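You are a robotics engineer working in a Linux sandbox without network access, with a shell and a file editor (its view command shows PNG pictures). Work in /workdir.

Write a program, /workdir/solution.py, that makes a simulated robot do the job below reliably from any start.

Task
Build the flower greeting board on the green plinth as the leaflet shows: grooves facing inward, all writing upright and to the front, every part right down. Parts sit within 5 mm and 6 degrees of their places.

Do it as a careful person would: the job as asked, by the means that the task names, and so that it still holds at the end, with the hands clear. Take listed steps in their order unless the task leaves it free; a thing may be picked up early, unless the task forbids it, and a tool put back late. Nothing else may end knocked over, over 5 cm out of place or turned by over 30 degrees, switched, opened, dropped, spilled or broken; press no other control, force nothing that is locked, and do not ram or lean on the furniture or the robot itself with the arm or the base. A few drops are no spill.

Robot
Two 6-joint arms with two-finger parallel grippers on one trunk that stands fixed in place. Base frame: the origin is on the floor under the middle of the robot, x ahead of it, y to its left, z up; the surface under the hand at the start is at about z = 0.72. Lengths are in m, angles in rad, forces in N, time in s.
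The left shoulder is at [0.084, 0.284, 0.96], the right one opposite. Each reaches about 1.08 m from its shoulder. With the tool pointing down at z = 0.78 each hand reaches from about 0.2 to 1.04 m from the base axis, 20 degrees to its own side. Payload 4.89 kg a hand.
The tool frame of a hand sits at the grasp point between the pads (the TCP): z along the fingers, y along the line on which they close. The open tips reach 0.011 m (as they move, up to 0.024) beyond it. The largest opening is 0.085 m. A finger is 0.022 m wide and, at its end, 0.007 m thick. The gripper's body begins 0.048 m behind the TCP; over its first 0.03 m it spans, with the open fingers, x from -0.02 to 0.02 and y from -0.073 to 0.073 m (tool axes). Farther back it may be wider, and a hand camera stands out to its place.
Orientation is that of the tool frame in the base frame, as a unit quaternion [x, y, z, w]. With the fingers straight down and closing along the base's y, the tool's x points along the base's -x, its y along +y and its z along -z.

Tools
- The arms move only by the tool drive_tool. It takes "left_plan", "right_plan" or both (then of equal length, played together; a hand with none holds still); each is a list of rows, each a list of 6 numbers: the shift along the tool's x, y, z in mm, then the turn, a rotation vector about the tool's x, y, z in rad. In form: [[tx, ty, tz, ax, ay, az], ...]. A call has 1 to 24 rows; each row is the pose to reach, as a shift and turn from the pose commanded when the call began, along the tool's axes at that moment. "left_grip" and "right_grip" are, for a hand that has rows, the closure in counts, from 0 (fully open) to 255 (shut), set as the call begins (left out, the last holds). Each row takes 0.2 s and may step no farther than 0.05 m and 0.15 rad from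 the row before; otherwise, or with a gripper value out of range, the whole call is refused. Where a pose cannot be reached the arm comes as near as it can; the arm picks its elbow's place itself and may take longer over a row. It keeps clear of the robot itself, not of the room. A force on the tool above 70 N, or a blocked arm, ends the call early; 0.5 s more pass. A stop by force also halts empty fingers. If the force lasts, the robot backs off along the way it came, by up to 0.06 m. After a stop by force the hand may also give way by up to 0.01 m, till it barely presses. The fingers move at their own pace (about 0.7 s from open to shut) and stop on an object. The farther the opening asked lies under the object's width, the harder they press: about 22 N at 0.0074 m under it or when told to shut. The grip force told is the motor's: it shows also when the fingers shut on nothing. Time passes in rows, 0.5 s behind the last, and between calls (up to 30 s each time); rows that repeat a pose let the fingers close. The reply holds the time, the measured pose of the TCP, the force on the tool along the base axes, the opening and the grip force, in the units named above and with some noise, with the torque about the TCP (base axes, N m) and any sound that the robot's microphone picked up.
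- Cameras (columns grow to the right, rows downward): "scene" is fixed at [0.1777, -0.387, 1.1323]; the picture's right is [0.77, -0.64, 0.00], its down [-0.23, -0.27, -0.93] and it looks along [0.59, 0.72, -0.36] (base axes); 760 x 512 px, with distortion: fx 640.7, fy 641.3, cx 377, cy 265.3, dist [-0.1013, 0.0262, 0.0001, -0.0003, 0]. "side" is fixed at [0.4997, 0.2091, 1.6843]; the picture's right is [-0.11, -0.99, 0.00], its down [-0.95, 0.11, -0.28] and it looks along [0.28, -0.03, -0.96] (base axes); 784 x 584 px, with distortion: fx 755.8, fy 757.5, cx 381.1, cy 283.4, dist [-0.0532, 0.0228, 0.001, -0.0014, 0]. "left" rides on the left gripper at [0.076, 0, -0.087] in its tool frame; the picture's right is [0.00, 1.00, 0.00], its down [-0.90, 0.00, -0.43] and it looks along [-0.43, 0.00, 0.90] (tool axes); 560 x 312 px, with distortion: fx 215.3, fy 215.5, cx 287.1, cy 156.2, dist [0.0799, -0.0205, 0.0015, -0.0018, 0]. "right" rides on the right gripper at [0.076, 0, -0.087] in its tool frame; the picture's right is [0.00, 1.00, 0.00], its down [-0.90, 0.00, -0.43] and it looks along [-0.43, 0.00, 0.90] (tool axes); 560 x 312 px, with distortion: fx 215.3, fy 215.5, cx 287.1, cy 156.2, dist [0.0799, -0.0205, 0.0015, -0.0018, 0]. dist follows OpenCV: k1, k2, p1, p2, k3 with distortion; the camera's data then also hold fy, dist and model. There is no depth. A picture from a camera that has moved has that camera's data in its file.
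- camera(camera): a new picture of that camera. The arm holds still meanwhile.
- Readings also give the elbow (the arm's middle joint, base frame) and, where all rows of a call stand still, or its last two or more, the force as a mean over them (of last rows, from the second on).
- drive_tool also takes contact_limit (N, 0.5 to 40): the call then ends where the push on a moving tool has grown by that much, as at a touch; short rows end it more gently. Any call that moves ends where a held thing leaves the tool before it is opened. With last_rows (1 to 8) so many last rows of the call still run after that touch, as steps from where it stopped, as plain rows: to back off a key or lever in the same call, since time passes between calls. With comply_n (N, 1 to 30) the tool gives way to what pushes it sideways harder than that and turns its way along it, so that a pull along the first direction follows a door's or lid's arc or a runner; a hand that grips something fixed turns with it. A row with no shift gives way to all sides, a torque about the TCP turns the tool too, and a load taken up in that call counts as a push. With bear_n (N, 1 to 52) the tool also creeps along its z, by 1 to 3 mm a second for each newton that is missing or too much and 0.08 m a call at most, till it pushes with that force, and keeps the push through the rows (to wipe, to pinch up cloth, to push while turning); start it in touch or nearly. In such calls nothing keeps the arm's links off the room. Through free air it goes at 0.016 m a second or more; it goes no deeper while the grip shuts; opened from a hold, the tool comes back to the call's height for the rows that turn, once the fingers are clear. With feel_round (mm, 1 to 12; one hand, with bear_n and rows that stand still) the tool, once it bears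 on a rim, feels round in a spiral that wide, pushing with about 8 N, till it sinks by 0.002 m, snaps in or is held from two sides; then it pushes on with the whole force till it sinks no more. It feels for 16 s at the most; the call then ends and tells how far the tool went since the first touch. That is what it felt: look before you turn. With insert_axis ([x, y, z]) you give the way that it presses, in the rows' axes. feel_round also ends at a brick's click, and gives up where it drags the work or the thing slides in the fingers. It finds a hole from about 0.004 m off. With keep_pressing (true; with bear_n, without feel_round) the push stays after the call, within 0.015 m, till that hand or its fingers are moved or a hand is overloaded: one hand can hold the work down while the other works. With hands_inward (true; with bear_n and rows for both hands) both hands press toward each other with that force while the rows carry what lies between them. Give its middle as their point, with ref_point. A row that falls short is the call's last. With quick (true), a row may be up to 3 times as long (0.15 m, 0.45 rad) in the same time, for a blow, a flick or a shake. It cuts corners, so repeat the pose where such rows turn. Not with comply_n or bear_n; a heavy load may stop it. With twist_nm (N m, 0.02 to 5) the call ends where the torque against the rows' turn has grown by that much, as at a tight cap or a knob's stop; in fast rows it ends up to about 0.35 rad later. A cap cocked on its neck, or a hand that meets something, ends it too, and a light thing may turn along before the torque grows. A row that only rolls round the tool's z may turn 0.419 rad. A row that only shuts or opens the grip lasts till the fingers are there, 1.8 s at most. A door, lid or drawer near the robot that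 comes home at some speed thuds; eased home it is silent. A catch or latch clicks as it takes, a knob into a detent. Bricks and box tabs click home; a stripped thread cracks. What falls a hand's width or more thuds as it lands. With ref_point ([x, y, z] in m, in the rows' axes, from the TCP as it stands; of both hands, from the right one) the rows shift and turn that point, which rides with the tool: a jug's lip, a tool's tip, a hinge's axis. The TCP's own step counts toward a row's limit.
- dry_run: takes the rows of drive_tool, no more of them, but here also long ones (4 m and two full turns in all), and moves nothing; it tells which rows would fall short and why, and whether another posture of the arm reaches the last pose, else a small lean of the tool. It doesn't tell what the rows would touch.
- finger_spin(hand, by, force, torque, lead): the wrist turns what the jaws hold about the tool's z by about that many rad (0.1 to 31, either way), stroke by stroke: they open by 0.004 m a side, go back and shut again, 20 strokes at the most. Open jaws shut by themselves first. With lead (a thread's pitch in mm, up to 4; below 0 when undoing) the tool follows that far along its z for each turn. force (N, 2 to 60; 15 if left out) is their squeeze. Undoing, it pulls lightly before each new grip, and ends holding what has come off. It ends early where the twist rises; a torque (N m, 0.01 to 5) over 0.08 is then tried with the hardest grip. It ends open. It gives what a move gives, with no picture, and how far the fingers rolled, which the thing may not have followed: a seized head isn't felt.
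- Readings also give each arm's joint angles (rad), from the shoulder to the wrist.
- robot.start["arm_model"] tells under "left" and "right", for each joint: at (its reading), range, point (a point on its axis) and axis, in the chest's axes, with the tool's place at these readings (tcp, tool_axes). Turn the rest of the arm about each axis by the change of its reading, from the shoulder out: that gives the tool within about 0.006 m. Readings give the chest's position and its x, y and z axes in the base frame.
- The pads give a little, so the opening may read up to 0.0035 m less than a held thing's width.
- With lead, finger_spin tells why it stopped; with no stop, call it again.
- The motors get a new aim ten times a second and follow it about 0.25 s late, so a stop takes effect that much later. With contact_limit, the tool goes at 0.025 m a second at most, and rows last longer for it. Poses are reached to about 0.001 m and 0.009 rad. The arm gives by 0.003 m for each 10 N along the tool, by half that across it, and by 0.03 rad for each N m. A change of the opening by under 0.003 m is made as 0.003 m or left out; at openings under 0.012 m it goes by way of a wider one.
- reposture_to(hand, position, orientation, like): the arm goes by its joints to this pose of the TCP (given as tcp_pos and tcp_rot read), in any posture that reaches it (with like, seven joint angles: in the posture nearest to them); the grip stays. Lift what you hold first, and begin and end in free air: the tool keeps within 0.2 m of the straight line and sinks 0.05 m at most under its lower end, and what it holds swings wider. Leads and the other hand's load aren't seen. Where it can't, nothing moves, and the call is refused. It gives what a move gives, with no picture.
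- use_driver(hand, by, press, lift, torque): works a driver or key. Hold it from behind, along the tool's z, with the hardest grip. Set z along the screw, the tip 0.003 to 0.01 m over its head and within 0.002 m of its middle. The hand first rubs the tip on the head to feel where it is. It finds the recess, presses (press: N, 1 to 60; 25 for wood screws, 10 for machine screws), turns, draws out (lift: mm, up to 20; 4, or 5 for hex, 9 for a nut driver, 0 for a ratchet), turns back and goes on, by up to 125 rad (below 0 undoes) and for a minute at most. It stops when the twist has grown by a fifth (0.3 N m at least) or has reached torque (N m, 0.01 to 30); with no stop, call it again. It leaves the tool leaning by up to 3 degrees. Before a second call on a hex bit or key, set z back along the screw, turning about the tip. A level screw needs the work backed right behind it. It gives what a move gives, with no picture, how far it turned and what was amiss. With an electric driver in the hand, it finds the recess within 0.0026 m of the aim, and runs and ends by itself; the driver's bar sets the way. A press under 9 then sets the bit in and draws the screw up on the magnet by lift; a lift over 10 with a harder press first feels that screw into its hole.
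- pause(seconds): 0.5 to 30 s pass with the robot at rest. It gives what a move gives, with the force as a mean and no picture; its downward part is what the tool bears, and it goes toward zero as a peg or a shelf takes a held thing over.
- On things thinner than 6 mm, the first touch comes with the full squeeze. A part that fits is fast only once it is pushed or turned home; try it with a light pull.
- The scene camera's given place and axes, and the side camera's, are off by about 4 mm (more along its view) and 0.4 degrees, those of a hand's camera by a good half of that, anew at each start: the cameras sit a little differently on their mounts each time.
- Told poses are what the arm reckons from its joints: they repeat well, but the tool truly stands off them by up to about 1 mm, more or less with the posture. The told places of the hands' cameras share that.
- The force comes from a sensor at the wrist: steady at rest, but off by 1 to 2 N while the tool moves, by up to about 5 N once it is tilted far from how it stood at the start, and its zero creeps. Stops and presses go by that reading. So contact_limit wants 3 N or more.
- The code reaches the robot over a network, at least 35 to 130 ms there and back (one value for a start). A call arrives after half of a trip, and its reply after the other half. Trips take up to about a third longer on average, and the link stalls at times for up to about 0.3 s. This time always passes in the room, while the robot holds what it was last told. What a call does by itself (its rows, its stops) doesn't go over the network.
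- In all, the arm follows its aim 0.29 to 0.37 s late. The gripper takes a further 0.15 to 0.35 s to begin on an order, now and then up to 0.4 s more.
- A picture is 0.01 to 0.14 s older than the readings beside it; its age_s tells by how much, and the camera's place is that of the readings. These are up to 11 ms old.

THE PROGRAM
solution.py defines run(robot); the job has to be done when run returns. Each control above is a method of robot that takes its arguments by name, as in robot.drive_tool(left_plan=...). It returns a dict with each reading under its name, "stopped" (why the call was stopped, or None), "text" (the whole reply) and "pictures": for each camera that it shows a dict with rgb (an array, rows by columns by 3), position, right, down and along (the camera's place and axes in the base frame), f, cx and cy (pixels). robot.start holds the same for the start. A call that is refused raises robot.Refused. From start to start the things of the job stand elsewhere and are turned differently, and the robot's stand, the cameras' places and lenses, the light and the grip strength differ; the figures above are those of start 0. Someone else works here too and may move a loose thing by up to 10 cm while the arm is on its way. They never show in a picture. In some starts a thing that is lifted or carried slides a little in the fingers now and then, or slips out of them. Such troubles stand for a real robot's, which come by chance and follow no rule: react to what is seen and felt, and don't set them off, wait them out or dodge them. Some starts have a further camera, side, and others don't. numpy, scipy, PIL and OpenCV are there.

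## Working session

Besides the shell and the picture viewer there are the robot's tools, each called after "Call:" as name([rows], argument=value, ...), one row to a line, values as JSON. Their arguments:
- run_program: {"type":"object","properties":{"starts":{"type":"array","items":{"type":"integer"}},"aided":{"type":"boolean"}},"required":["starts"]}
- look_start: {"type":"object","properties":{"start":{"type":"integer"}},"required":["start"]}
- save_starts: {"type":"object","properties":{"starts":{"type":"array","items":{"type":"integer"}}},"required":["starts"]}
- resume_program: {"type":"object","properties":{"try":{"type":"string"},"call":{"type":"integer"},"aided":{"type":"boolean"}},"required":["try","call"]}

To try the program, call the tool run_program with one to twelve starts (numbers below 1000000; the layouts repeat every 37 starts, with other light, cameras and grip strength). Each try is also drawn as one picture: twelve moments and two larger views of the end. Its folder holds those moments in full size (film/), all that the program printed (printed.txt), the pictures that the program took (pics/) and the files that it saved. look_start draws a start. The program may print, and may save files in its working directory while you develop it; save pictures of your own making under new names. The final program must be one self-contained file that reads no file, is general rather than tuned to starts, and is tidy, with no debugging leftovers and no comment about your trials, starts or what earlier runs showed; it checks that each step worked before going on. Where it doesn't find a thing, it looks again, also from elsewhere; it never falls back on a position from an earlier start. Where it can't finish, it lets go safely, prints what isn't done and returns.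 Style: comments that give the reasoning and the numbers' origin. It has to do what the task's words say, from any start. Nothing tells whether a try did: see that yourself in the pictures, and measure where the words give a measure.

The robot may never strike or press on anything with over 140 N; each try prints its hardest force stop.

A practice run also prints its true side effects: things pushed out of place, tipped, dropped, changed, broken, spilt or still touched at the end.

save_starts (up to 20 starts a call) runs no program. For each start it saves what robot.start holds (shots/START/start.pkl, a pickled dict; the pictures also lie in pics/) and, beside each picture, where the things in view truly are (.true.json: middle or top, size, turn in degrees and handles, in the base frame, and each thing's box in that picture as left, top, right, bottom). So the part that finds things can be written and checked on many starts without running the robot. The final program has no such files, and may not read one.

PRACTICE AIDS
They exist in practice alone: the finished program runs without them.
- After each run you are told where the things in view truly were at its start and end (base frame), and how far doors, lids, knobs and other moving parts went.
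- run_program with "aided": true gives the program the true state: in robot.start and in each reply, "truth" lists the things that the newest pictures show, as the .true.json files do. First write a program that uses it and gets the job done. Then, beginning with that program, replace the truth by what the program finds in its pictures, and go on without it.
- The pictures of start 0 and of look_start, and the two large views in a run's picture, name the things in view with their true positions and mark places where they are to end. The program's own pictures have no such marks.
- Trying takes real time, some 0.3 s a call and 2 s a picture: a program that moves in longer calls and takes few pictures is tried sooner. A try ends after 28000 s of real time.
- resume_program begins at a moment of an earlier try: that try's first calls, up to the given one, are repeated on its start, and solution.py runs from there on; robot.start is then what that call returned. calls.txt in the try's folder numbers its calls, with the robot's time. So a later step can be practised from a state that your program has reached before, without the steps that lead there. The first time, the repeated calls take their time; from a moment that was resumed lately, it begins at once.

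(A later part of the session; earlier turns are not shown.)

```bash
cd /workdir/dev; cat src/90_job.py
```

```text
# ----------------------------------------------------------------------------------------- the job

class Step:
    """A part, its seat in the plinth's frame (mm), and how far it slides down to get there (mm)."""

    def __init__(self, name, shape, place, depth, axes=UPRIGHT):
        self.name, self.part = name, Thing(shape, np.eye(4))
        self.seat, self.depth = pose(np.array(place) / 1000, axes), depth / 1000
        self.between_posts = shape in (RED_PANEL, BLUE_PANEL, CROWN)

    def costs(self, arm, plinth, obstacles):
        """What each grasp would cost this arm at each of the seats, with the plinth at that frame."""
        tools, widths, _ = grasps_of(self.part.shape)
        seats = plinth @ self.seat @ self.part.shape.symmetry
        return awkwardness(arm, seats[:, None] @ tools, widths, self.depth + HOVER, obstacles)


def leaflet_steps():
    post_foot, post_top = PLINTH_TOP - SOCKET_DEPTH, PLINTH_TOP - SOCKET_DEPTH + POST_LENGTH
    red_foot, blue_foot = PLINTH_TOP, PLINTH_TOP + PANEL_HEIGHT
    return [Step("left post", POST, (-SOCKET_X, SOCKET_Y, post_foot), SOCKET_DEPTH),
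            Step("right post", POST, (SOCKET_X, SOCKET_Y, post_foot), SOCKET_DEPTH, turn(Z, np.pi)),
            Step("red panel", RED_PANEL, (0, SOCKET_Y, red_foot), post_top - red_foot),
            Step("blue panel", BLUE_PANEL, (0, SOCKET_Y, blue_foot), post_top - blue_foot),
            Step("crown", CROWN, (0, SOCKET_Y, post_top - CROWN_DEPTH), CROWN_DEPTH),
            Step("left posy", POSY, (-HOLE_X, HOLE_Y, PLINTH_TOP - HOLE_DEPTH), HOLE_DEPTH),
            Step("right posy", POSY, (HOLE_X, HOLE_Y, PLINTH_TOP - HOLE_DEPTH), HOLE_DEPTH),
            Step("name card", CARD, (0, SLOT_Y, PLINTH_TOP - SLOT_DEPTH), SLOT_DEPTH)]


HOVER = 0.018    # a held part is measured this far above the mouth that it goes into
DOUBT = 0.002    # how well the things next to the fingers are known
LEEWAY = 0.04    # how far the plinth may be shifted: short of the 5 cm that count as out of place
HAND_OVER = 6.0  # the cost of passing a part on: more than any direct way


def held_belief(arm, slack=1.0):
    """A held part can slide along the pads, most easily downward, and swing between them. Across them it has
    little room, and they set it square: flat faces well, narrow edges less well, a posy's round head not at all."""
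    part, pads, wobble = arm.held, arm.tool @ pose((tip_reach(arm.gap) - 0.012) * Z), 0.05
    pads = pads @ pose(axes=turn(Y, np.arctan2(pads[2, 0], pads[2, 2])))  # z as nearly up as it goes
    if part.shape is not POSY:
        hold = inverse(pads) @ part.frame
        across = hold[:3, abs(hold[1, :3]).argmax()]
        hold = pose(axes=turn(np.cross(across, Y), np.sign(across[1]))) @ hold
        part.frame = pads @ shifted(hold, -apply(hold, part.shape.middle) * Y)
        wobble = 0.025 if arm.gap > 0.036 else 0.006
    return part, pads, (0.0012 * slack, 0.001, 0.004, wobble, 0.025 * slack, wobble)


class Job:
    def __init__(self, robot):
        self.rig = Rig(robot)
        self.finder, self.plinth, self.steps = Finder(self.rig), Thing(PLINTH, np.eye(4)), leaflet_steps()
        self.done, self.leans, self.leeway = [], [], LEEWAY

    @property
    def room(self):
        return self.rig.room

    # ---- the plinth

    def find_plinth(self):
        """Finds the plinth anew. With parts built in, it is the whole that is looked for."""
        if not self.done:
            self.finder.find(self.plinth, height=0.07)
            if not self.plinth.sides_known:
                raise PlinthMoved("the plinth's front cannot be told")
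            return
        members = [self.plinth] + [step.part for step in self.done]
        solids = PLINTH.solids + [solid.at(step.seat) for step in self.done for solid in step.part.shape.solids]
        boxes = sum((step.part.shape.boxes.at(step.seat) for step in self.done), PLINTH.boxes)
        board = Thing(Shape("board", solids, boxes, [UPRIGHT]), self.plinth.frame)
        self.room.things = [thing for thing in self.room.things if thing not in members] + [board]
        try:
            views = self.finder.find(board)
            self.plinth.frame = board.frame
        except Trouble as trouble:
            raise PlinthMoved(trouble)
        finally:
            self.room.things = [thing for thing in self.room.things if thing is not board] + members
            self.seat_built_parts()
        fit([resting(self.plinth)], views, self.room.furnishings(self.plinth))
        self.seat_built_parts()

    def seat_built_parts(self):
        for step in self.done:
            step.part.frame = self.plinth.frame @ step.seat

    def check_plinth(self, views, before):
        if self.finder.has_moved(self.plinth, before, views):
            self.seat_built_parts()
            raise PlinthMoved("the plinth is not where it was")

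    def calibrate(self):
        """Finds out how the cameras sit: seen from all sides, the plinth must come out in one place."""
        self.find_plinth()
        views = [view for arm in self.rig.arms for view in self.rig.looks_at(
            4, self.plinth.points, viewing_distance(PLINTH), [arm], ignoring=[self.plinth])]
        blockers = self.room.furnishings(self.plinth)
        fit([resting(self.plinth)], views, blockers)
        if any(self.plinth.belied_by([view]) for view in views):
            raise Trouble("the plinth has moved")
        fit([resting(self.plinth)], views + self.rig.fixed_views(), blockers, calibrate=True)

    def front_cost(self, frame, doubt):
        """What the parts in front of the finished board would cost to set in, were the plinth at this frame."""
        board = sum((step.part.shape.boxes.at(step.seat) for step in self.steps[:5]), PLINTH.boxes).at(frame)
        obstacles = (self.room.obstacles(self.plinth, *(step.part for step in self.steps), doubt=doubt)
                     + board.grown((doubt, doubt, 0)))
        return sum(min((step.costs(arm, frame, obstacles) + grasps_of(step.part.shape)[2]).min()
                       for arm in self.rig.arms) for step in self.steps[5:])

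    def make_room(self):
        """A plinth that faces the leaflet may leave the hand too little room or reach for the posies and
        the card. Then it is drawn forward, and turned a little, as far as that helps and the way is clear."""
        frame, others = self.plinth.frame, self.room.furnishings(self.plinth) + self.room.clutter
        if self.leeway < 0.01 or np.isfinite(self.front_cost(frame, 2 * DOUBT)):
            return
        far_side, options = np.sign(frame[:3, 1] @ self.room.bench[:3, 1]), []
        for swing in (0, -3, 3, -6, 6):  # rad for each m; at 6 it turns about a point just beyond its end
            way = np.array([nudged(frame, (0, -far_side * by, 0, 0, 0, swing * by))
                            for by in np.arange(0, self.leeway + 0.001, 0.005)])
            gaps = PLINTH.boxes.gaps(way, others)
            way = way[np.logical_and.accumulate(gaps >= min(gaps[0] - 0.001, 0.006))]
            options.append((self.front_cost(way[-1], DOUBT) if len(way) > 2 else np.inf, way))
        cost, way = min(options, key=lambda option: option[0])
        if cost < self.front_cost(frame, DOUBT):
            self.push_plinth(way, far_side)

    def push_plinth(self, way, far_side):
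        """Slides the plinth through these frames. It is too wide to grip, so the open fingers reach behind
        it and push; with two contacts it follows their turn."""
        rig, before = self.rig, self.plinth.frame
        # The near corners of the tips go 3 mm behind the far face, half way down it.
        contact, behind = PLINTH.size * (0, 0.5 * far_side, 0.5), pose(0.003 * far_side * Y)
        grasps = np.array([pose(contact, turn(X, -far_side * lean) @ pointing_down(side * QUARTER))
                           @ pose(-0.011 * side * far_side * X - tip_reach(FULL_GAP) * Z)
                           for lean in (0, 0.15, 0.3, 0.45) for side in (1, -1)])
        choices = [(cost, arm, grasp) for arm in rig.arms for grasp, cost in zip(
            grasps, awkwardness(arm, before @ behind @ grasps, FULL_GAP, 0.03, self.room.obstacles()))
            if np.isfinite(cost) and arm.free(way @ grasp, hand_boxes(FULL_GAP), self.room.obstacles(self.plinth), 0).all()]
        for _, arm, grasp in sorted(choices, key=lambda choice: choice[0]):
            if self.reach_for(arm, self.plinth, behind @ grasp, FULL_GAP, [before @ grasp, way[-1] @ grasp]):
                last = [rig.look(name) for name in rig.cameras]
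                self.fit_with_board([], last)
                self.check_plinth(last, before)
                if not rig.drive(arm, [before @ behind @ grasp], 0.005, touch=5):
                    self.leeway -= apart(before, way[-1])[0]
                    rig.drive(arm, [way[-1] @ grasp], 0.002, touch=12)  # it slides with about 3 N
                    self.plinth.frame = arm.tool @ inverse(grasp)
                off = shifted(arm.tool, 0.004 * far_side * before[:3, 1])
                rig.drive(arm, [off, drawn_back(off)], 0.01)
                return self.find_plinth()

    def fit_with_board(self, beliefs, views, leans=()):
        """Fits parts together with the plinth, which cancels the cameras' errors between them. For each of
        the `leans`, a post is fitted along: it can do no more than tilt in its socket, from that pose."""
        beliefs = [*beliefs, resting(self.plinth)]
        for step, (lean, spread) in zip(self.steps, leans):
            step.part.frame = self.plinth.frame @ lean
            socket = step.part.frame @ pose(SOCKET_DEPTH / 2000 * Z)
            beliefs.append((step.part, socket, (0.0005, 0.0005, 0.0003, spread, spread, 0.01)))
        fit(beliefs, views, self.room.furnishings(*(belief[0] for belief in beliefs)))

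    def measure_posts(self):
        """Their tops may stand some 5 mm off, more than a groove or the crown takes up. It needs looks from
        several sides to tell."""
        before, posts = self.plinth.frame, [step.part for step in self.steps[:2]]
        points = np.concatenate([thing.points for thing in (self.plinth, *posts)])
        views = self.rig.looks_at(3, points, 0.27, self.rig.arms, ignoring=[self.plinth, *posts]) + self.rig.fixed_views()
        for _ in range(2):  # the second time round, the sockets are where the plinth was found
            self.fit_with_board([], views, [(step.seat, 0.015) for step in self.steps[:2]])
        self.check_plinth(views, before)
        self.leans = [(inverse(self.plinth.frame) @ post.frame, 0.008) for post in posts]

    def seats(self, step):
        return self.plinth.frame @ step.seat @ step.part.shape.symmetry

    def entry(self, step, seat):
        """The seat, moved so that the part meets its mouth: posts have play, so their tops are taken as seen."""
        if not step.between_posts:
            return seat
        left, right = (apply(each.part.frame, POST_LENGTH / 1000 * Z) for each in self.steps[:2])
        along = unit((right - left) * (1, 1, 0))
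        along *= np.sign(along @ seat[:3, 0])
        return pose((*(left + right)[:2] / 2, seat[2, 3]), np.c_[along, np.cross(Z, along), Z])

    def sits(self, step, views):
        """Whether the views show the part right down in its seat and the right way round.
        The limits are a little tighter than the task's 5 mm and 6 degrees."""
        shape = step.part.shape
        probe = Thing(shape, self.plinth.frame @ step.seat)
        self.room.things.remove(step.part)
        self.fit_with_board([(probe, probe.frame, SWAY)], views)
        self.room.things.append(step.part)
        seat = self.plinth.frame @ step.seat
        foot = shape.corners[shape.corners[:, 2] < 0.001]
        off = apply(probe.frame, foot) - apply(seat, foot)
        lean = np.arccos(min(probe.frame[2, 2], 1))
        scores = side_scores(probe, views, self.room.furnishings(step.part))[0] if len(shape.marks) else [0]
        good = (probe.match() > FOUND and np.linalg.norm(off[:, :2], axis=1).max() < 0.0045
                and off[:, 2].mean() < 0.0025 and lean < 0.1 and max(scores) - scores[0] < 0.12)
        if good:
            step.part.frame = probe.frame
        return good

    # ---- taking a part

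    def placing_costs(self, arm, step):
        return step.costs(arm, self.plinth.frame, self.room.obstacles(step.part, doubt=DOUBT))

    def wishes(self, arm, step):
        """What each grasp is worth to an arm that takes the part over; one that can't place it passes it back."""
        return np.minimum(self.placing_costs(arm, step).min(0), HAND_OVER) + grasps_of(step.part.shape)[2]

    def pick_choices(self, step, lift):
        """Grasps, the cheapest first, with which the part can be lifted and then placed or passed on."""
        rig, part = self.rig, step.part
        tools, widths, own_costs = grasps_of(part.shape)
        grasps, choices = part.shape.symmetry[:, None] @ tools, []
        placing = {arm: self.placing_costs(arm, step) for arm in rig.arms}
        if not np.isfinite(list(placing.values())).any():
            raise Trouble(f"no hand has room to set the {step.name} in")
        for arm in rig.arms:
            costs = awkwardness(arm, part.frame @ grasps, widths, lift, self.room.obstacles(part, doubt=DOUBT))
            passing = HAND_OVER * (1 if np.isfinite(placing[rig.other(arm)]).any() else 2) + rig.random.random(len(tools))
            onward = np.minimum(placing[arm].min(0), passing) if part.sides_known else passing
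            costs += own_costs + onward + 0.1 * rig.random.random(costs.shape)
            choices += [(costs[s, i], arm, s, i, onward[i] < passing[i]) for s, i in np.argwhere(np.isfinite(costs))]
        choices.sort(key=lambda choice: choice[0])
        for _ in range(25):
            if not choices:
                return
            _, arm, s, i, direct = choices[0]
            grasp, width, hold = grasps[s, i], widths[i], inverse(grasps[s, i])
            # Should this one fail, so would those that are much like it.
            alike = ((np.linalg.norm(grasps[..., :3, :3] - grasp[:3, :3], axis=(2, 3)) < 0.3)
                     & (np.linalg.norm(grasps[..., :3, 3] - grasp[:3, 3], axis=2) < 0.02))
            choices = [choice for choice in choices if choice[1] is not arm or not alike[choice[2:4]]]
            if direct:
                goal = shifted(self.seats(step)[placing[arm][:, i].argmin()] @ tools[i], (step.depth + HOVER) * Z)
            else:
                taker_costs = np.minimum(placing[rig.other(arm)].min(0), HAND_OVER) + own_costs
                goal = next((frame @ grasp for frame, _, _ in meetings(rig, arm, hold, width, part, taker_costs)), None)
            carried = hand_boxes(width) + part.shape.boxes.at(hold)
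            if goal is not None and rig.way(arm, shifted(part.frame @ grasp, lift * Z), goal, carried,
                                            self.room.obstacles(part), part, hold):
                yield arm, grasp, width
< truncated lines 252-279 >
..., 0.01)
            raise
        arm.held = part
        held_belief(arm)

    def pick(self, step, views):
        """Takes the part and lifts it clear; returns the arm."""
        rig, part, lift = self.rig, step.part, lift_for(step.part, self.room)
        for arm, grasp, width in self.pick_choices(step, lift):
            tool = part.frame @ grasp
            if self.reach_for(arm, part, grasp, width, [tool, shifted(tool, lift * Z)]):
                last, before = [rig.look(name) for name in rig.cameras], part.frame
                fit([(part, before, SWAY)], views + last, self.room.furnishings(part), reach=4)
                if self.finder.has_moved(part, before, last):
                    raise Trouble(f"the {part.shape.name} has moved")
                self.close_on(arm, part, grasp, width)
                self.lift(arm, shifted(arm.tool, lift * Z))
                return arm
        raise Trouble(f"no hand can take the {part.shape.name} where it is")

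    def lift(self, arm, tool):
        """Draws the held part out by feel. If it is jammed in the board, all of that (7 N) would come along,
        so then it is put back and let go. The kit's blocks are fixed and take more."""
        low, name = arm.tool, arm.held.shape.name
        in_board = PLINTH.boxes.at(self.plinth.frame).distance(np.r_[arm.held.middle[:2], BENCH_Z]) < 0
        if self.rig.drive(arm, [tool], 0.005, touch=4.5 if in_board else 15):
            self.rig.drive(arm, [low], 0.005, touch=8)
            self.let_go(arm)
            raise Trouble(f"the {name} is stuck")

    def let_go(self, arm):
        width, arm.held = arm.gap, None
        self.rig.grip(arm, opening_for(width))
        self.rig.drive(arm, [drawn_back(arm.tool)], 0.01)

    # ---- a part in the hand

    def gauge(self, arm, views, fitter):
        """Measures how the part lies in the fingers. Some slides hardly show in the pictures, so it is taken
        to have moved little unless more fits clearly better. For the case that it has slid too far for its
        edges to be found, the pose along the pads that covers most of its colours is tried as well."""
        part, (_, pads, spread) = arm.held, held_belief(arm, 4)
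        expected = part.frame
        steps = self.rig.random.normal(0, 1, (1500, 6)) * np.multiply(spread, (2, 0, 2, 1, 3, 1))
        steps[::4, 0] *= 4  # a long part may also have been taken off its middle
        slid = np.array([nudged(pads, step) for step in steps]) @ inverse(pads) @ expected
        slid = slid[Search(part, views, self.room, 2).score(slid).argmax()]
        results = []
        for part.frame, slack, charge in ((expected, 1, 0), (expected, 4, 0.06), (slid, 4, 0.15)):
            fitter(held_belief(arm, slack))
            results.append((part.match() - charge, part.frame))
        _, part.frame = max(results, key=lambda result: result[0])
        fitter(held_belief(arm))
        if part.match() < FOUND - 0.1:
            part.frame = expected
            raise Trouble(f"the {part.shape.name} cannot be made out in the fingers")

    def inspect(self, arm):
        """Has the other hand look at the held part."""
        part = arm.held
        views = [self.rig.look(arm.name)] + self.finder.look_closely(part, 2)
        self.gauge(arm, views, lambda belief: fit([belief], views, self.room.furnishings(part)))
        if not part.sides_known:
            self.finder.tell_sides(part, views, lambda: held_belief(arm))

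    def hand_over(self, giver, step):
        """Passes the part to the other hand, unless a look at it shows that the giver can place it after all.
        Returns the arm that holds it."""
        rig, part, taker = self.rig, step.part, self.rig.other(giver)
        wishes = self.wishes(taker, step)

        def options():
            return itertools.islice(meetings(rig, giver, giver.hold, giver.gap, part, wishes), 6)

        for _ in range(3):
            if not any(rig.go(giver, frame @ inverse(giver.hold)) for frame, _, _ in options()):
                break
            self.inspect(giver)
            if not part.sides_known:
                continue
            if self.hover_choices(giver, step):
                return giver
            for frame, grasp, width in options():
                if np.allclose(frame, part.frame) and self.reach_for(taker, part, grasp, width):
                    self.close_on(taker, part, grasp, width)
                    self.let_go(giver)
                    return taker
        raise Trouble(f"the {part.shape.name} cannot be passed to the other hand")

    def hover_choices(self, arm, step):
        """Which of the seats the arm can reach as it holds the part, the best first. The last 4 mm are left
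        out, since a part drops that far by itself."""
        tools = pose(0.004 * Z) @ self.seats(step) @ inverse(arm.hold)
        costs = awkwardness(arm, tools, arm.gap, step.depth + HOVER - 0.004, self.room.obstacles(step.part))
        return [i for i in np.argsort(costs) if np.isfinite(costs[i])]

    def line_up(self, arm, step, index, watchers, offset):
        """Corrects the hovering part till the pictures show it over its mouth, or that far off it. Returns
        the tool's pose for that at the seat's height, or None if the arm cannot get there."""
        rig = self.rig
        for _ in range(4):
            views, before = [rig.look(name) for name in watchers], self.plinth.frame
            leans = self.leans if step.between_posts else ()
            self.gauge(arm, views, lambda belief: self.fit_with_board([belief], views, leans))
            self.check_plinth(views, before)
            if index not in self.hover_choices(arm, step):
                return None
            tool = shifted(self.entry(step, self.seats(step)[index]) @ inverse(arm.hold), offset)
            hover = shifted(tool, (step.depth + HOVER) * Z)
            distance, angle = apart(arm.tool, hover)
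            rig.drive(arm, [hover], 0.01)
            if distance < 0.004 and angle < 0.04:
                break
        return tool

    def set_in(self, arm, step):
        """Carries the part to its seat and lowers it. Returns the names of the cameras that watched,
        or None if the arm cannot do it with this hold."""
        rig, part, other = self.rig, step.part, self.rig.other(arm)
        for index in self.hover_choices(arm, step)[:4]:
            tool = self.seats(step)[index] @ inverse(arm.hold)
            if rig.go(arm, shifted(tool, (step.depth + HOVER) * Z), [tool, drawn_back(tool)]):
                break
        else:
            return None
        # The part can slide along the pads, which shows best to a camera that looks across them.
        foot = apply(part.frame, part.shape.corners[part.shape.corners[:, 2] < 0.001])
        across, watchers = arm.tool[:3, 1], [arm.name, *(name for name in rig.cameras if name not in HANDS)]
        points = np.r_[foot, foot - HOVER * Z, part.points[::3]]
        if rig.look_at(points, viewing_distance(part.shape), [other], facing=[across, -across], ignoring=[part],
                       avoid=arm.sweep(lines([arm.tool, tool, drawn_back(tool)], 0.04, 0.2))):
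            watchers.append(other.name)
        # The parts slide in with hardly any force. Where one does not, it is measured again and then tried
        # 2 mm to each side. The plinth's holes are chamfered and can guide it; between the posts, force only wedges.
        for again, offset in enumerate(0.002 * np.array([0 * X, 0 * X, Y, -Y, X, -X]) @ self.plinth.frame[:3, :3].T):
            tool, firm = self.line_up(arm, step, index, watchers, offset), again and not step.between_posts
            if tool is None:
                return None
            # Once it is in, it heads for its true seat, which sets leaning posts upright.
            seated = self.seats(step)[index] @ inverse(arm.hold) if step.between_posts else tool
            if not rig.drive(arm, [shifted(tool, (step.depth - 0.008) * Z)], 0.002, touch=12 if firm else 6):
                rig.drive(arm, [shifted(seated, -0.002 * Z)], 0.004, touch=10)  # 2 mm too low presses with 7 N
            elif firm and arm.tool[2, 3] > tool[2, 3] + 0.005:
                rig.feel_down(arm)
            if arm.tool[2, 3] < tool[2, 3] + 0.005:
                self.let_go(arm)
                return watchers
            self.lift(arm, shifted(tool, (step.depth + HOVER) * Z))
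        raise PlinthMoved(f"the {step.name} does not go in")

    def set_down(self, arm):
        """Puts the held part on a free spot of the bench, by feel: nearby, and as level and as upright as
        the hold allows."""
        rig, part, shape, count = self.rig, arm.held, arm.held.shape, 3000
        leans = np.c_[rig.random.normal(0, 1, (count, 2)) * rig.random.choice((0, 0.6), (count, 1)), np.zeros(count)]
        frames = np.tile(np.eye(4), (count, 1, 1))
        frames[:, :3, :3] = ((Rotation.from_rotvec(np.outer(rig.random.uniform(-np.pi, np.pi, count), Z))
                              * Rotation.from_rotvec(leans)).as_matrix() @ rig.random.choice(shape.rests, count)
                             @ rig.random.choice(np.r_[shape.likeness, shape.symmetry], count)[:, :3, :3])
        spots = apply(self.room.bench, rig.random.uniform((0.1, 0.08, 0.02), (0.8, 0.3, 0.02), (count, 3)))
        frames[:, :3, 3] = spots - frames[:, :3, :3] @ shape.middle * (1, 1, 0)
        frames[:, 2, 3] -= (shape.corners @ frames[:, 2, :3].T).min(0)
        costs = 3 * np.linalg.norm(leans, axis=1) + np.linalg.norm(spots - part.middle, axis=1) - frames[:, 2, 2]
        tools = frames[np.argsort(costs)] @ inverse(arm.hold)
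        obstacles = self.room.obstacles(part)
        tools = tools[arm.free(tools, arm.shape, obstacles, 0.018) & (tools[:, 2, 2] < -0.2)]
        for tool in tools[arm.clearance(pose(-0.02 * Z) @ tools, hand_boxes(arm.gap), obstacles, 0.02)[1] > 0][:8]:
            if rig.go(arm, tool, [drawn_back(tool)]):
                rig.drive(arm, [shifted(tool, -0.03 * Z)], 0.002, touch=4)
                return self.let_go(arm)
        raise Trouble(f"there is no room to put the {shape.name} down")

    # ---- the steps

    def attempt(self, step):
        """One go at a step, from wherever its part is now."""
        part = step.part
        arm = next((arm for arm in self.rig.arms if arm.held is part), None)
        if not arm:
            if not self.done:
                self.make_room()
            if step.between_posts:
                self.measure_posts()
            views = self.finder.find(part)
            if np.linalg.norm(part.middle - apply(self.plinth.frame @ step.seat, part.shape.middle)) < 0.015:
                if self.sits(step, views):
                    return
            arm = self.pick(step, views)
        for _ in range(3):
            watchers = part.sides_known and self.set_in(arm, step)
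            if watchers:
                if not self.sits(step, [self.rig.look(name) for name in watchers]):
                    raise Trouble(f"the {step.name} does not seem to sit right")
                return
            arm = self.hand_over(arm, step)
        raise Trouble(f"no hold suits the {step.name}")

    def rise(self):
        """Lifts each hand out of whatever it was close to, as far as it is free to, and opens the empty
        ones, whose fingers would block their cameras' view."""
        for arm in self.rig.arms:
            obstacles = self.room.obstacles(arm.held) + self.rig.other(arm).sweep([self.rig.other(arm).tool])
            poses = line(arm.tool, shifted(arm.tool, 0.06 * Z))
            good, gaps = arm.clearance(poses, arm.shape, obstacles)
            count = np.cumprod(good & (gaps > min(gaps[0] - 0.001, MARGIN))).sum()
            if count > 1 and gaps[0] < 0.025:
                self.rig.drive(arm, [poses[count - 1]], 0.005, touch=5)
            if not arm.held and arm.gap < 0.05 and arm.free(arm.tool[None], hand_boxes(FULL_GAP), obstacles, 0.005)[0]:
                self.rig.grip(arm, FULL_GAP)

    def persist(self, action, *arguments, tries=8):
        """Repeats an action till it gets through, clearing up after each trouble."""
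        trouble, lost, held_through = None, False, 0
        for _ in range(tries):
            try:
                if trouble:
                    self.rise()
                if lost:
                    self.find_plinth()
                lost = False
                for arm in self.rig.arms:
                    if arm.held and held_through >= 3:  # a fresh grasp may do better
                        self.set_down(arm)
                return action(*arguments)
            except SETBACKS as new:
                trouble, lost = new, lost or isinstance(new, PlinthMoved)
                held_through = held_through + 1 if any(arm.held for arm in self.rig.arms) else 0
                print(f"{trouble}; trying again")
        raise trouble

    def complete(self, step):
        self.persist(self.attempt, step)
        self.done.append(step)
        self.seat_built_parts()

    def review(self):
        """The steps that no longer look right on the finished board, where later ones may have upset them.
        The crown locks the posts and panels in, and sits only if they do."""
        parts, front = [step.part for step in self.steps], -self.plinth.frame[:3, 1]
        views = self.rig.looks_at(2, np.concatenate([part.points for part in parts]), 0.28, self.rig.arms,
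                                  facing=[unit(front + 0.7 * Z)], ignoring=[self.plinth, *parts]) + self.rig.fixed_views()
        return [step for step in self.steps[4:] if not self.sits(step, views)]

    def build(self):
        # Things of one colour mask each other, so the larger ones are looked for first.
        parts = sorted((step.part for step in self.steps), key=lambda part: -part.shape.length)
        self.persist(self.finder.survey, [self.plinth, *parts], tries=3)
        self.persist(self.calibrate)
        for step in self.steps:
            self.complete(step)
        for step in self.persist(self.review):
            self.done.remove(step)
            self.complete(step)

    def withdraw(self):
        """Leaves nothing in the hands, and the hands well clear of the board."""
        for arm in self.rig.arms:
            if arm.held:
                self.set_down(arm)
        board = Boxes.spanning([(-200, -130, 0), (200, 130, 330)]).at(self.plinth.frame)
        for arm in self.rig.arms:
            self.rig.make_way(arm, board + self.rig.other(arm).sweep([self.rig.other(arm).tool]))


def run(robot):
    job = None
    try:
        job = Job(robot)
        job.build()
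    except SETBACKS as trouble:
        print(f"Stopped: {trouble}.")
    if job:
        with contextlib.suppress(*SETBACKS):
            job.persist(job.withdraw, tries=3)
    missing = [step.name for step in job.steps if step not in job.done] if job else ["anything"]
    print(f"Not done: {', '.join(missing)}." if missing else "The board is built.")
```

```bash
cd /workdir/dev; sed -n 250,282p src/90_job.py; cat src/80_grasp.py src/20_arm_shape.py
```

```text
                                            self.room.obstacles(part), part, hold):
                yield arm, grasp, width

    def reach_for(self, arm, part, grasp, width, afterwards=()):
        """Brings the open hand to a short way before the grasp; returns whether there was a way."""
        rig, opening = self.rig, opening_for(width)
        if arm.gap > opening + 0.003:
            rig.grip(arm, opening)
        if not rig.go(arm, drawn_back(part.frame @ grasp), afterwards, other_stays=bool(rig.other(arm).held)):
            return False
        if arm.gap < opening - 0.003:
            rig.grip(arm, opening)
        return True

    def close_on(self, arm, part, grasp, width):
        """Moves in by feel, shuts, and checks by the opening that the part is between the pads."""
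        rig, tool = self.rig, part.frame @ grasp
        try:
            if rig.drive(arm, [drawn_back(tool), tool], 0.005, touch=6) and apart(arm.tool, tool)[0] > 0.004:
                raise Trouble(f"the fingers met something on their way to the {part.shape.name}")
            if tool[2, 2] < -0.98 and part.boxes.highest - tool[2, 3] + tip_reach(width) < 0.007:
                # A thin part: the tips feel for what it lies on, and allow for growing longer as they shut.
                rig.drive(arm, [drawn_back(tool, -0.012)], 0.001, touch=4)
                rig.drive(arm, [drawn_back(arm.tool, tip_reach(width) - tip_reach(arm.gap))], 0.002)
            rig.grip(arm, width - 0.01)  # 7.4 mm under the width gives the full squeeze
            if abs(arm.gap - width) > min(0.006, 0.7 * width):
                rig.grip(arm, opening_for(width))
                raise Trouble(f"the fingers missed the {part.shape.name}")
        except Trouble:
            rig.drive(arm, [drawn_back(arm.tool)], 0.01)
            raise
        arm.held = part
        held_belief(arm)


# ---------------------------------------------------------------------------------------- grasping

BACK_OFF = 0.05  # the hand comes to a part, and leaves it, along a straight line this long
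# How far the finger tips reach past a grip's point, with a cost: shallow grips are for lying parts.
DEPTHS = ((0.014, 0), (0.007, 0.5), (0.001, 1.5))


def opening_for(width):
    """7 mm of play on each side: enough for the measuring error and the sway of a part in its block."""
    return min(width + 0.014, FULL_GAP)


def drawn_back(tools, by=BACK_OFF):
    return tools @ pose(-by * Z)


@functools.cache
def grasps_of(shape):
    """The ways to hold a shape: tool poses in its frame, the widths between the pads, and costs."""
    tools, widths, costs = [], [], []
    angles = np.linspace(0, 2 * np.pi, 96 if shape is CARD else 48, endpoint=False)  # the card's place is tightest
    for (point, axis, width, cost), (depth, shallow), flip, angle in itertools.product(
            shape.grips, DEPTHS, (1, -1), angles):
        along = turn(axis, angle) @ np.roll(axis, 1)
        place = np.array(point) / 1000 + (depth - tip_reach(width / 1000)) * along
        tools.append(pose(place, np.c_[np.cross(flip * axis, along), flip * axis, along]))
        widths.append(width / 1000)
        costs.append(cost + shallow)
    tools, widths, costs = np.array(tools), np.array(widths), np.array(costs)
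    fits = np.zeros(len(tools), bool)
    for width in set(widths):  # the part must reach 2 mm in between the pads, and stay clear of palm and camera
        among, pads = tools[widths == width], Boxes([pose((tip_reach(width) - 0.019) * Z)], [(0.007, 0.04, 0.019)])
        fits[widths == width] = ((pads.gaps(among, shape.boxes) < -0.002)
                                 & (hand_boxes(width + 0.008).gaps(among, shape.boxes) > 0.003))
    return tools[fits], widths[fits], costs[fits]


def awkwardness(arm, tools, widths, lift, obstacles):
    """What it costs to take or set down a part at each tool pose; infinite where the hand, open and shut,
    drawn back and lifted, is not free and in reach. A leaning hand and a tight place cost more."""
    costs, widths = np.full(tools.shape[:-2], np.inf), np.broadcast_to(widths, tools.shape[:-2])
    for width in np.unique(widths):
        left = (widths == width) & (tools[..., 2, 2] < 0.05)
        tight, opening = np.zeros(left.shape), opening_for(width)
        for gap, back, up in ((width, 0, 0), (opening, 0, 0), (opening, BACK_OFF, 0), (width, 0, lift),
                              (opening, BACK_OFF / 2, 0), (width, 0, lift / 3), (width, 0, 2 * lift / 3)):
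            if left.any():
                poses = pose(up * Z) @ drawn_back(tools[left], back)
                good, gaps = arm.clearance(poses, hand_boxes(gap), obstacles, links_need=0.01)
                tight[left] += 0.25 * ramp(gaps, 0.015, 0)
                left[left] = good & (gaps > 0)
        costs[left] = tight[left] + np.arccos(-tools[left][:, 2, 2].clip(-1, 1)) ** 2
    return costs


def lift_for(part, room):
    """How far a part has to rise till it is clear of what it stands in."""
    lifts = np.arange(0.025, 0.2, 0.005)
    gaps = part.shape.boxes.gaps(np.array([shifted(part.frame, up * Z) for up in lifts]), room.furnishings(part))
    return lifts[np.argmax(gaps > MARGIN)] if np.any(gaps > MARGIN) else 0.05


def grasps_beside(giving, shape, wishes, random):
    """The most wished grasps that keep clear of the giver's hand (boxes in the part's frame), as
    (tool poses in that frame, widths, costs)."""
    tools, widths, _ = grasps_of(shape)
    tools, widths = (shape.symmetry[:, None] @ tools).reshape(-1, 4, 4), np.tile(widths, len(shape.symmetry))
    costs = np.tile(wishes, len(shape.symmetry))
    order, kept = np.argsort(costs + 0.3 * random.random(len(costs)))[:1200], np.zeros(0, int)
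    for batch in np.array_split(order, 8):
        for width, back, opened in itertools.product(set(widths[batch]), (0, BACK_OFF / 2, BACK_OFF), (0, 1)):
            among = batch[(widths[batch] == width) & np.isfinite(costs[batch])]
            gaps = hand_boxes(opening_for(width) if opened else width).gaps(drawn_back(tools[among], back), giving)
            costs[among] += np.where(gaps > 0.002, 0.5 * ramp(gaps, 0.015, 0), np.inf)
        kept = np.r_[kept, batch[np.isfinite(costs[batch])]]
        if len(kept) >= 40:
            break
    return tools[kept], widths[kept], costs[kept]


def meetings(rig, giver, hold, gap, part, wishes):
    """Where a part that the giver holds like this can be passed on, the best first, as (its frame, the
    taker's grasp, the width). `wishes` tells what each grasp would cost the taker."""
    taker, random, count = rig.other(giver), rig.random, 20000
    giving = (hand_boxes(gap) + hand_boxes(opening_for(gap))).at(inverse(hold))
    tools, widths, costs = grasps_beside(giving, part.shape, wishes, random)
    if not len(tools):
        return
    # Half of the tries have the part about upright, where the taker's camera can see its faces best.
    chosen, frames = np.arange(count) % len(tools), np.tile(np.eye(4), (count, 1, 1))
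    leans = np.c_[random.normal(0, 1, (count, 2)) * random.choice((0.35, 1.6), (count, 1)), np.zeros(count)]
    frames[:, :3, :3] = (Rotation.from_rotvec(np.outer(random.uniform(-np.pi, np.pi, count), Z))
                         * Rotation.from_rotvec(leans)).as_matrix()
    frames[:, :3, 3] = random.uniform((0.3, -0.5, BENCH_Z + 0.06), (0.85, 0.5, BENCH_Z + 0.33), (count, 3))
    costs = costs[chosen] + 1 - frames[:, 2, 2] + carrying_toll(rig.room, part.shape, frames)
    if giver.held and part.sides_known:  # staying where it is saves a move
        frames[:len(tools)], costs[:len(tools)] = part.frame, costs[:len(tools)] - 5
    gives, takes = frames @ inverse(hold), frames @ tools[chosen]
    good = np.all([arm.linkage.solve(drawn_back(poses, back))[0] for arm, poses in ((giver, gives), (taker, takes))
                   for back in (0, BACK_OFF)], axis=0)
    obstacles = rig.room.obstacles(part)
    good[good] = giver.free(gives[good], hand_boxes(gap) + part.shape.boxes.at(hold), obstacles, 0.02)
    for i in sorted(np.flatnonzero(good), key=costs.__getitem__)[:150]:
        width, around = widths[chosen[i]], obstacles + giver.links(gives[i]).grown(0.02) + giver.column
        if (taker.free(np.array([takes[i], drawn_back(takes[i])]), hand_boxes(opening_for(width)), around).all()
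                and giver.free(drawn_back(gives[i:i + 1]), hand_boxes(FULL_GAP), obstacles)[0]):
            yield frames[i], tools[chosen[i]], width

# ------------------------------------------------------------------------------- the robot's shape

FULL_GAP = 0.085
CAMERA_PLACE = np.array([0.076, 0, -0.087])  # in the tool frame, from the robot's data
CAMERA_PITCH = np.arcsin(0.43)               # the camera looks this far in from the tool's z
# The platform between the shoulders and its mast, measured from above.
TRUNK = Boxes.spanning([(-120, -560, 0), (185, 560, 800)], [(-120, -40, 800), (-40, 40, 1600)])


def tip_reach(gap):
    """How far the finger tips stand beyond the TCP: they swing on 57 mm links, 24 mm when shut."""
    return 0.024 - 0.057 + np.sqrt(0.057 ** 2 - (gap / 2 - 0.006) ** 2)


def finger_boxes(gap):
    """Pads, finger backs, knuckle links and palm at this opening, measured with the other hand's camera."""
    half, tip, share = 500 * gap, 1000 * tip_reach(gap), gap / FULL_GAP
    knuckle = np.array([0, 56 + 10 * share, -62 - 24 * share])
    finger = np.array([0, half + 21 + 6 * share, tip - 46])
    boxes = Boxes.spanning([(-19, -42, -100), (19, 42, -75)], [(-19, -22, -75), (19, 22, -46)])
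    for side in (1, -1):
        flip = np.array([1, side, 1])
        boxes += Boxes.spanning(flip * [(-11, half, tip - 38), (11, half + 7.5, tip)],
                                flip * [(-8, half, tip - 38), (8, half + 13, tip - 6)],
                                flip * [(-18, half + 1, tip - 52), (18, half + 22, tip - 36)])
        inner = (np.array([0, 13, -80]), np.array([0, half + 9, tip - 45]), 20)
        for start, end, width in ((knuckle, finger, 16), inner):
            way = flip * (end - start)
            frame = pose(flip * (start + end) / 2000, turn(X, np.arctan2(-way[1], way[2])))
            boxes += Boxes([frame], [np.array([width, 8, np.linalg.norm(way) / 2 + 7]) / 1000])
    return boxes


def hand_boxes(gap):
    """The fingers with the camera, its bracket and the plug box on the other side."""
    mount = turn(Y, -CAMERA_PITCH)
    return (finger_boxes(gap) + Boxes.spanning([(-58, -20, -121), (-30, 20, -80)])
            + Boxes([pose((0.0835, 0, -0.099), mount), pose((0.055, 0, -0.112), mount)],
                    [(0.015, 0.016, 0.015), (0.022, 0.008, 0.007)]))


class Linkage:
    """Closed-form kinematics of one arm in its elbow-up posture, with lengths from its arm_model."""

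    # Balls that cover the links: (from point, to point, how many, radius). Points as in solve().
    LINKS = ((0, 1, 7, 0.062), (1, 2, 2, 0.066), (2, 3, 8, 0.048), (4, 5, 5, 0.046),
             (5, 6, 3, 0.044), (7, 8, 7, 0.041))
    RADII = np.concatenate([[radius] * count for _, _, count, radius in LINKS])

    def __init__(self, model, chest):
        points, across = np.array(model["point"]) + chest, np.array(model["axis"][1])
        self.base = points[0]
        self.offsets = (points - self.base) @ across
        flat = points - np.outer(self.offsets, across)
        self.upper, self.fore = np.linalg.norm(flat[3] - flat[1]), np.linalg.norm(flat[4] - flat[3])
        last_axis = np.array(model["axis"][6])
        self.wrist = np.linalg.norm(np.cross(points[6] - points[5], last_axis))
        self.tool = abs((np.array(model["tcp"]) + chest - points[5]) @ last_axis)
        self.roll_limit, self.nod_range = model["range"][6][1], model["range"][4]

    def solve(self, tools):
        """For tool poses: whether each is in easy reach, the last joint's angle, and the balls' centres."""
        along, side = tools[:, :3, 2], self.offsets[5]
        centre = tools[:, :3, 3] - self.tool * along
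        reach = centre - self.base
        radius = np.maximum(np.hypot(reach[:, 0], reach[:, 1]), abs(side))
        heading = np.arctan2(reach[:, 1], reach[:, 0]) - np.arcsin(side / radius)
        ahead = np.stack([np.cos(heading), np.sin(heading), 0 * heading], 1)
        across = np.cross(Z, ahead)
        bend = np.cross(along, across)
        fifth = unit(bend)
        wrist = centre - self.wrist * fifth
        out, up = np.sum((wrist - self.base) * ahead, 1), wrist[:, 2] - self.base[2]
        cosine = (out ** 2 + up ** 2 - self.upper ** 2 - self.fore ** 2) / (2 * self.upper * self.fore)
        knee = np.arccos(np.clip(cosine, -1, 1))
        lean = np.arctan2(out, up) - np.arctan2(self.fore * np.sin(knee),
                                                self.upper + self.fore * np.cos(knee))
        elbow = self.base + self.upper * (np.sin(lean)[:, None] * ahead + np.cos(lean)[:, None] * Z)
        roll = np.arctan2(np.sum(fifth * tools[:, :3, 1], 1), -np.sum(fifth * tools[:, :3, 0], 1))
        nod = lean + knee + np.arctan2(fifth[:, 2], np.sum(fifth * ahead, 1))  # the first wrist joint
        # Margins: the elbow neither stretched nor folded, the wrist away from its singular posture
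        # and not turned back on itself, its joints short of their stops.
        good = ((knee > 0.3) & (knee < 2.7) & (lean > -1.3) & (radius > 0.19)
                & (np.linalg.norm(bend, axis=1) > 0.35) & (np.sum(fifth * ahead, 1) > -0.3)
                & (nod > self.nod_range[0] + 0.15) & (nod < self.nod_range[1] - 0.15)
                & (np.abs(roll) < self.roll_limit - 0.06))
        inner, outer = self.offsets[1] * across, self.offsets[3] * across
        forearm_end = wrist - side * across + outer
        points = (self.base + inner, elbow + inner, elbow + outer, forearm_end,
                  forearm_end - 0.035 * np.sign(side) * across, wrist - 0.012 * fifth,
                  centre + 0.005 * fifth, centre - 0.012 * along, tools[:, :3, 3] - 0.125 * along)
        balls = [points[a] + share * (points[b] - points[a])
                 for a, b, count, _ in self.LINKS for share in np.linspace(0, 1, count)]
        # The body ends flat at 0.1 m behind the TCP; the last ball also covers its rim.
        return good, roll, np.stack(balls, 1)
```

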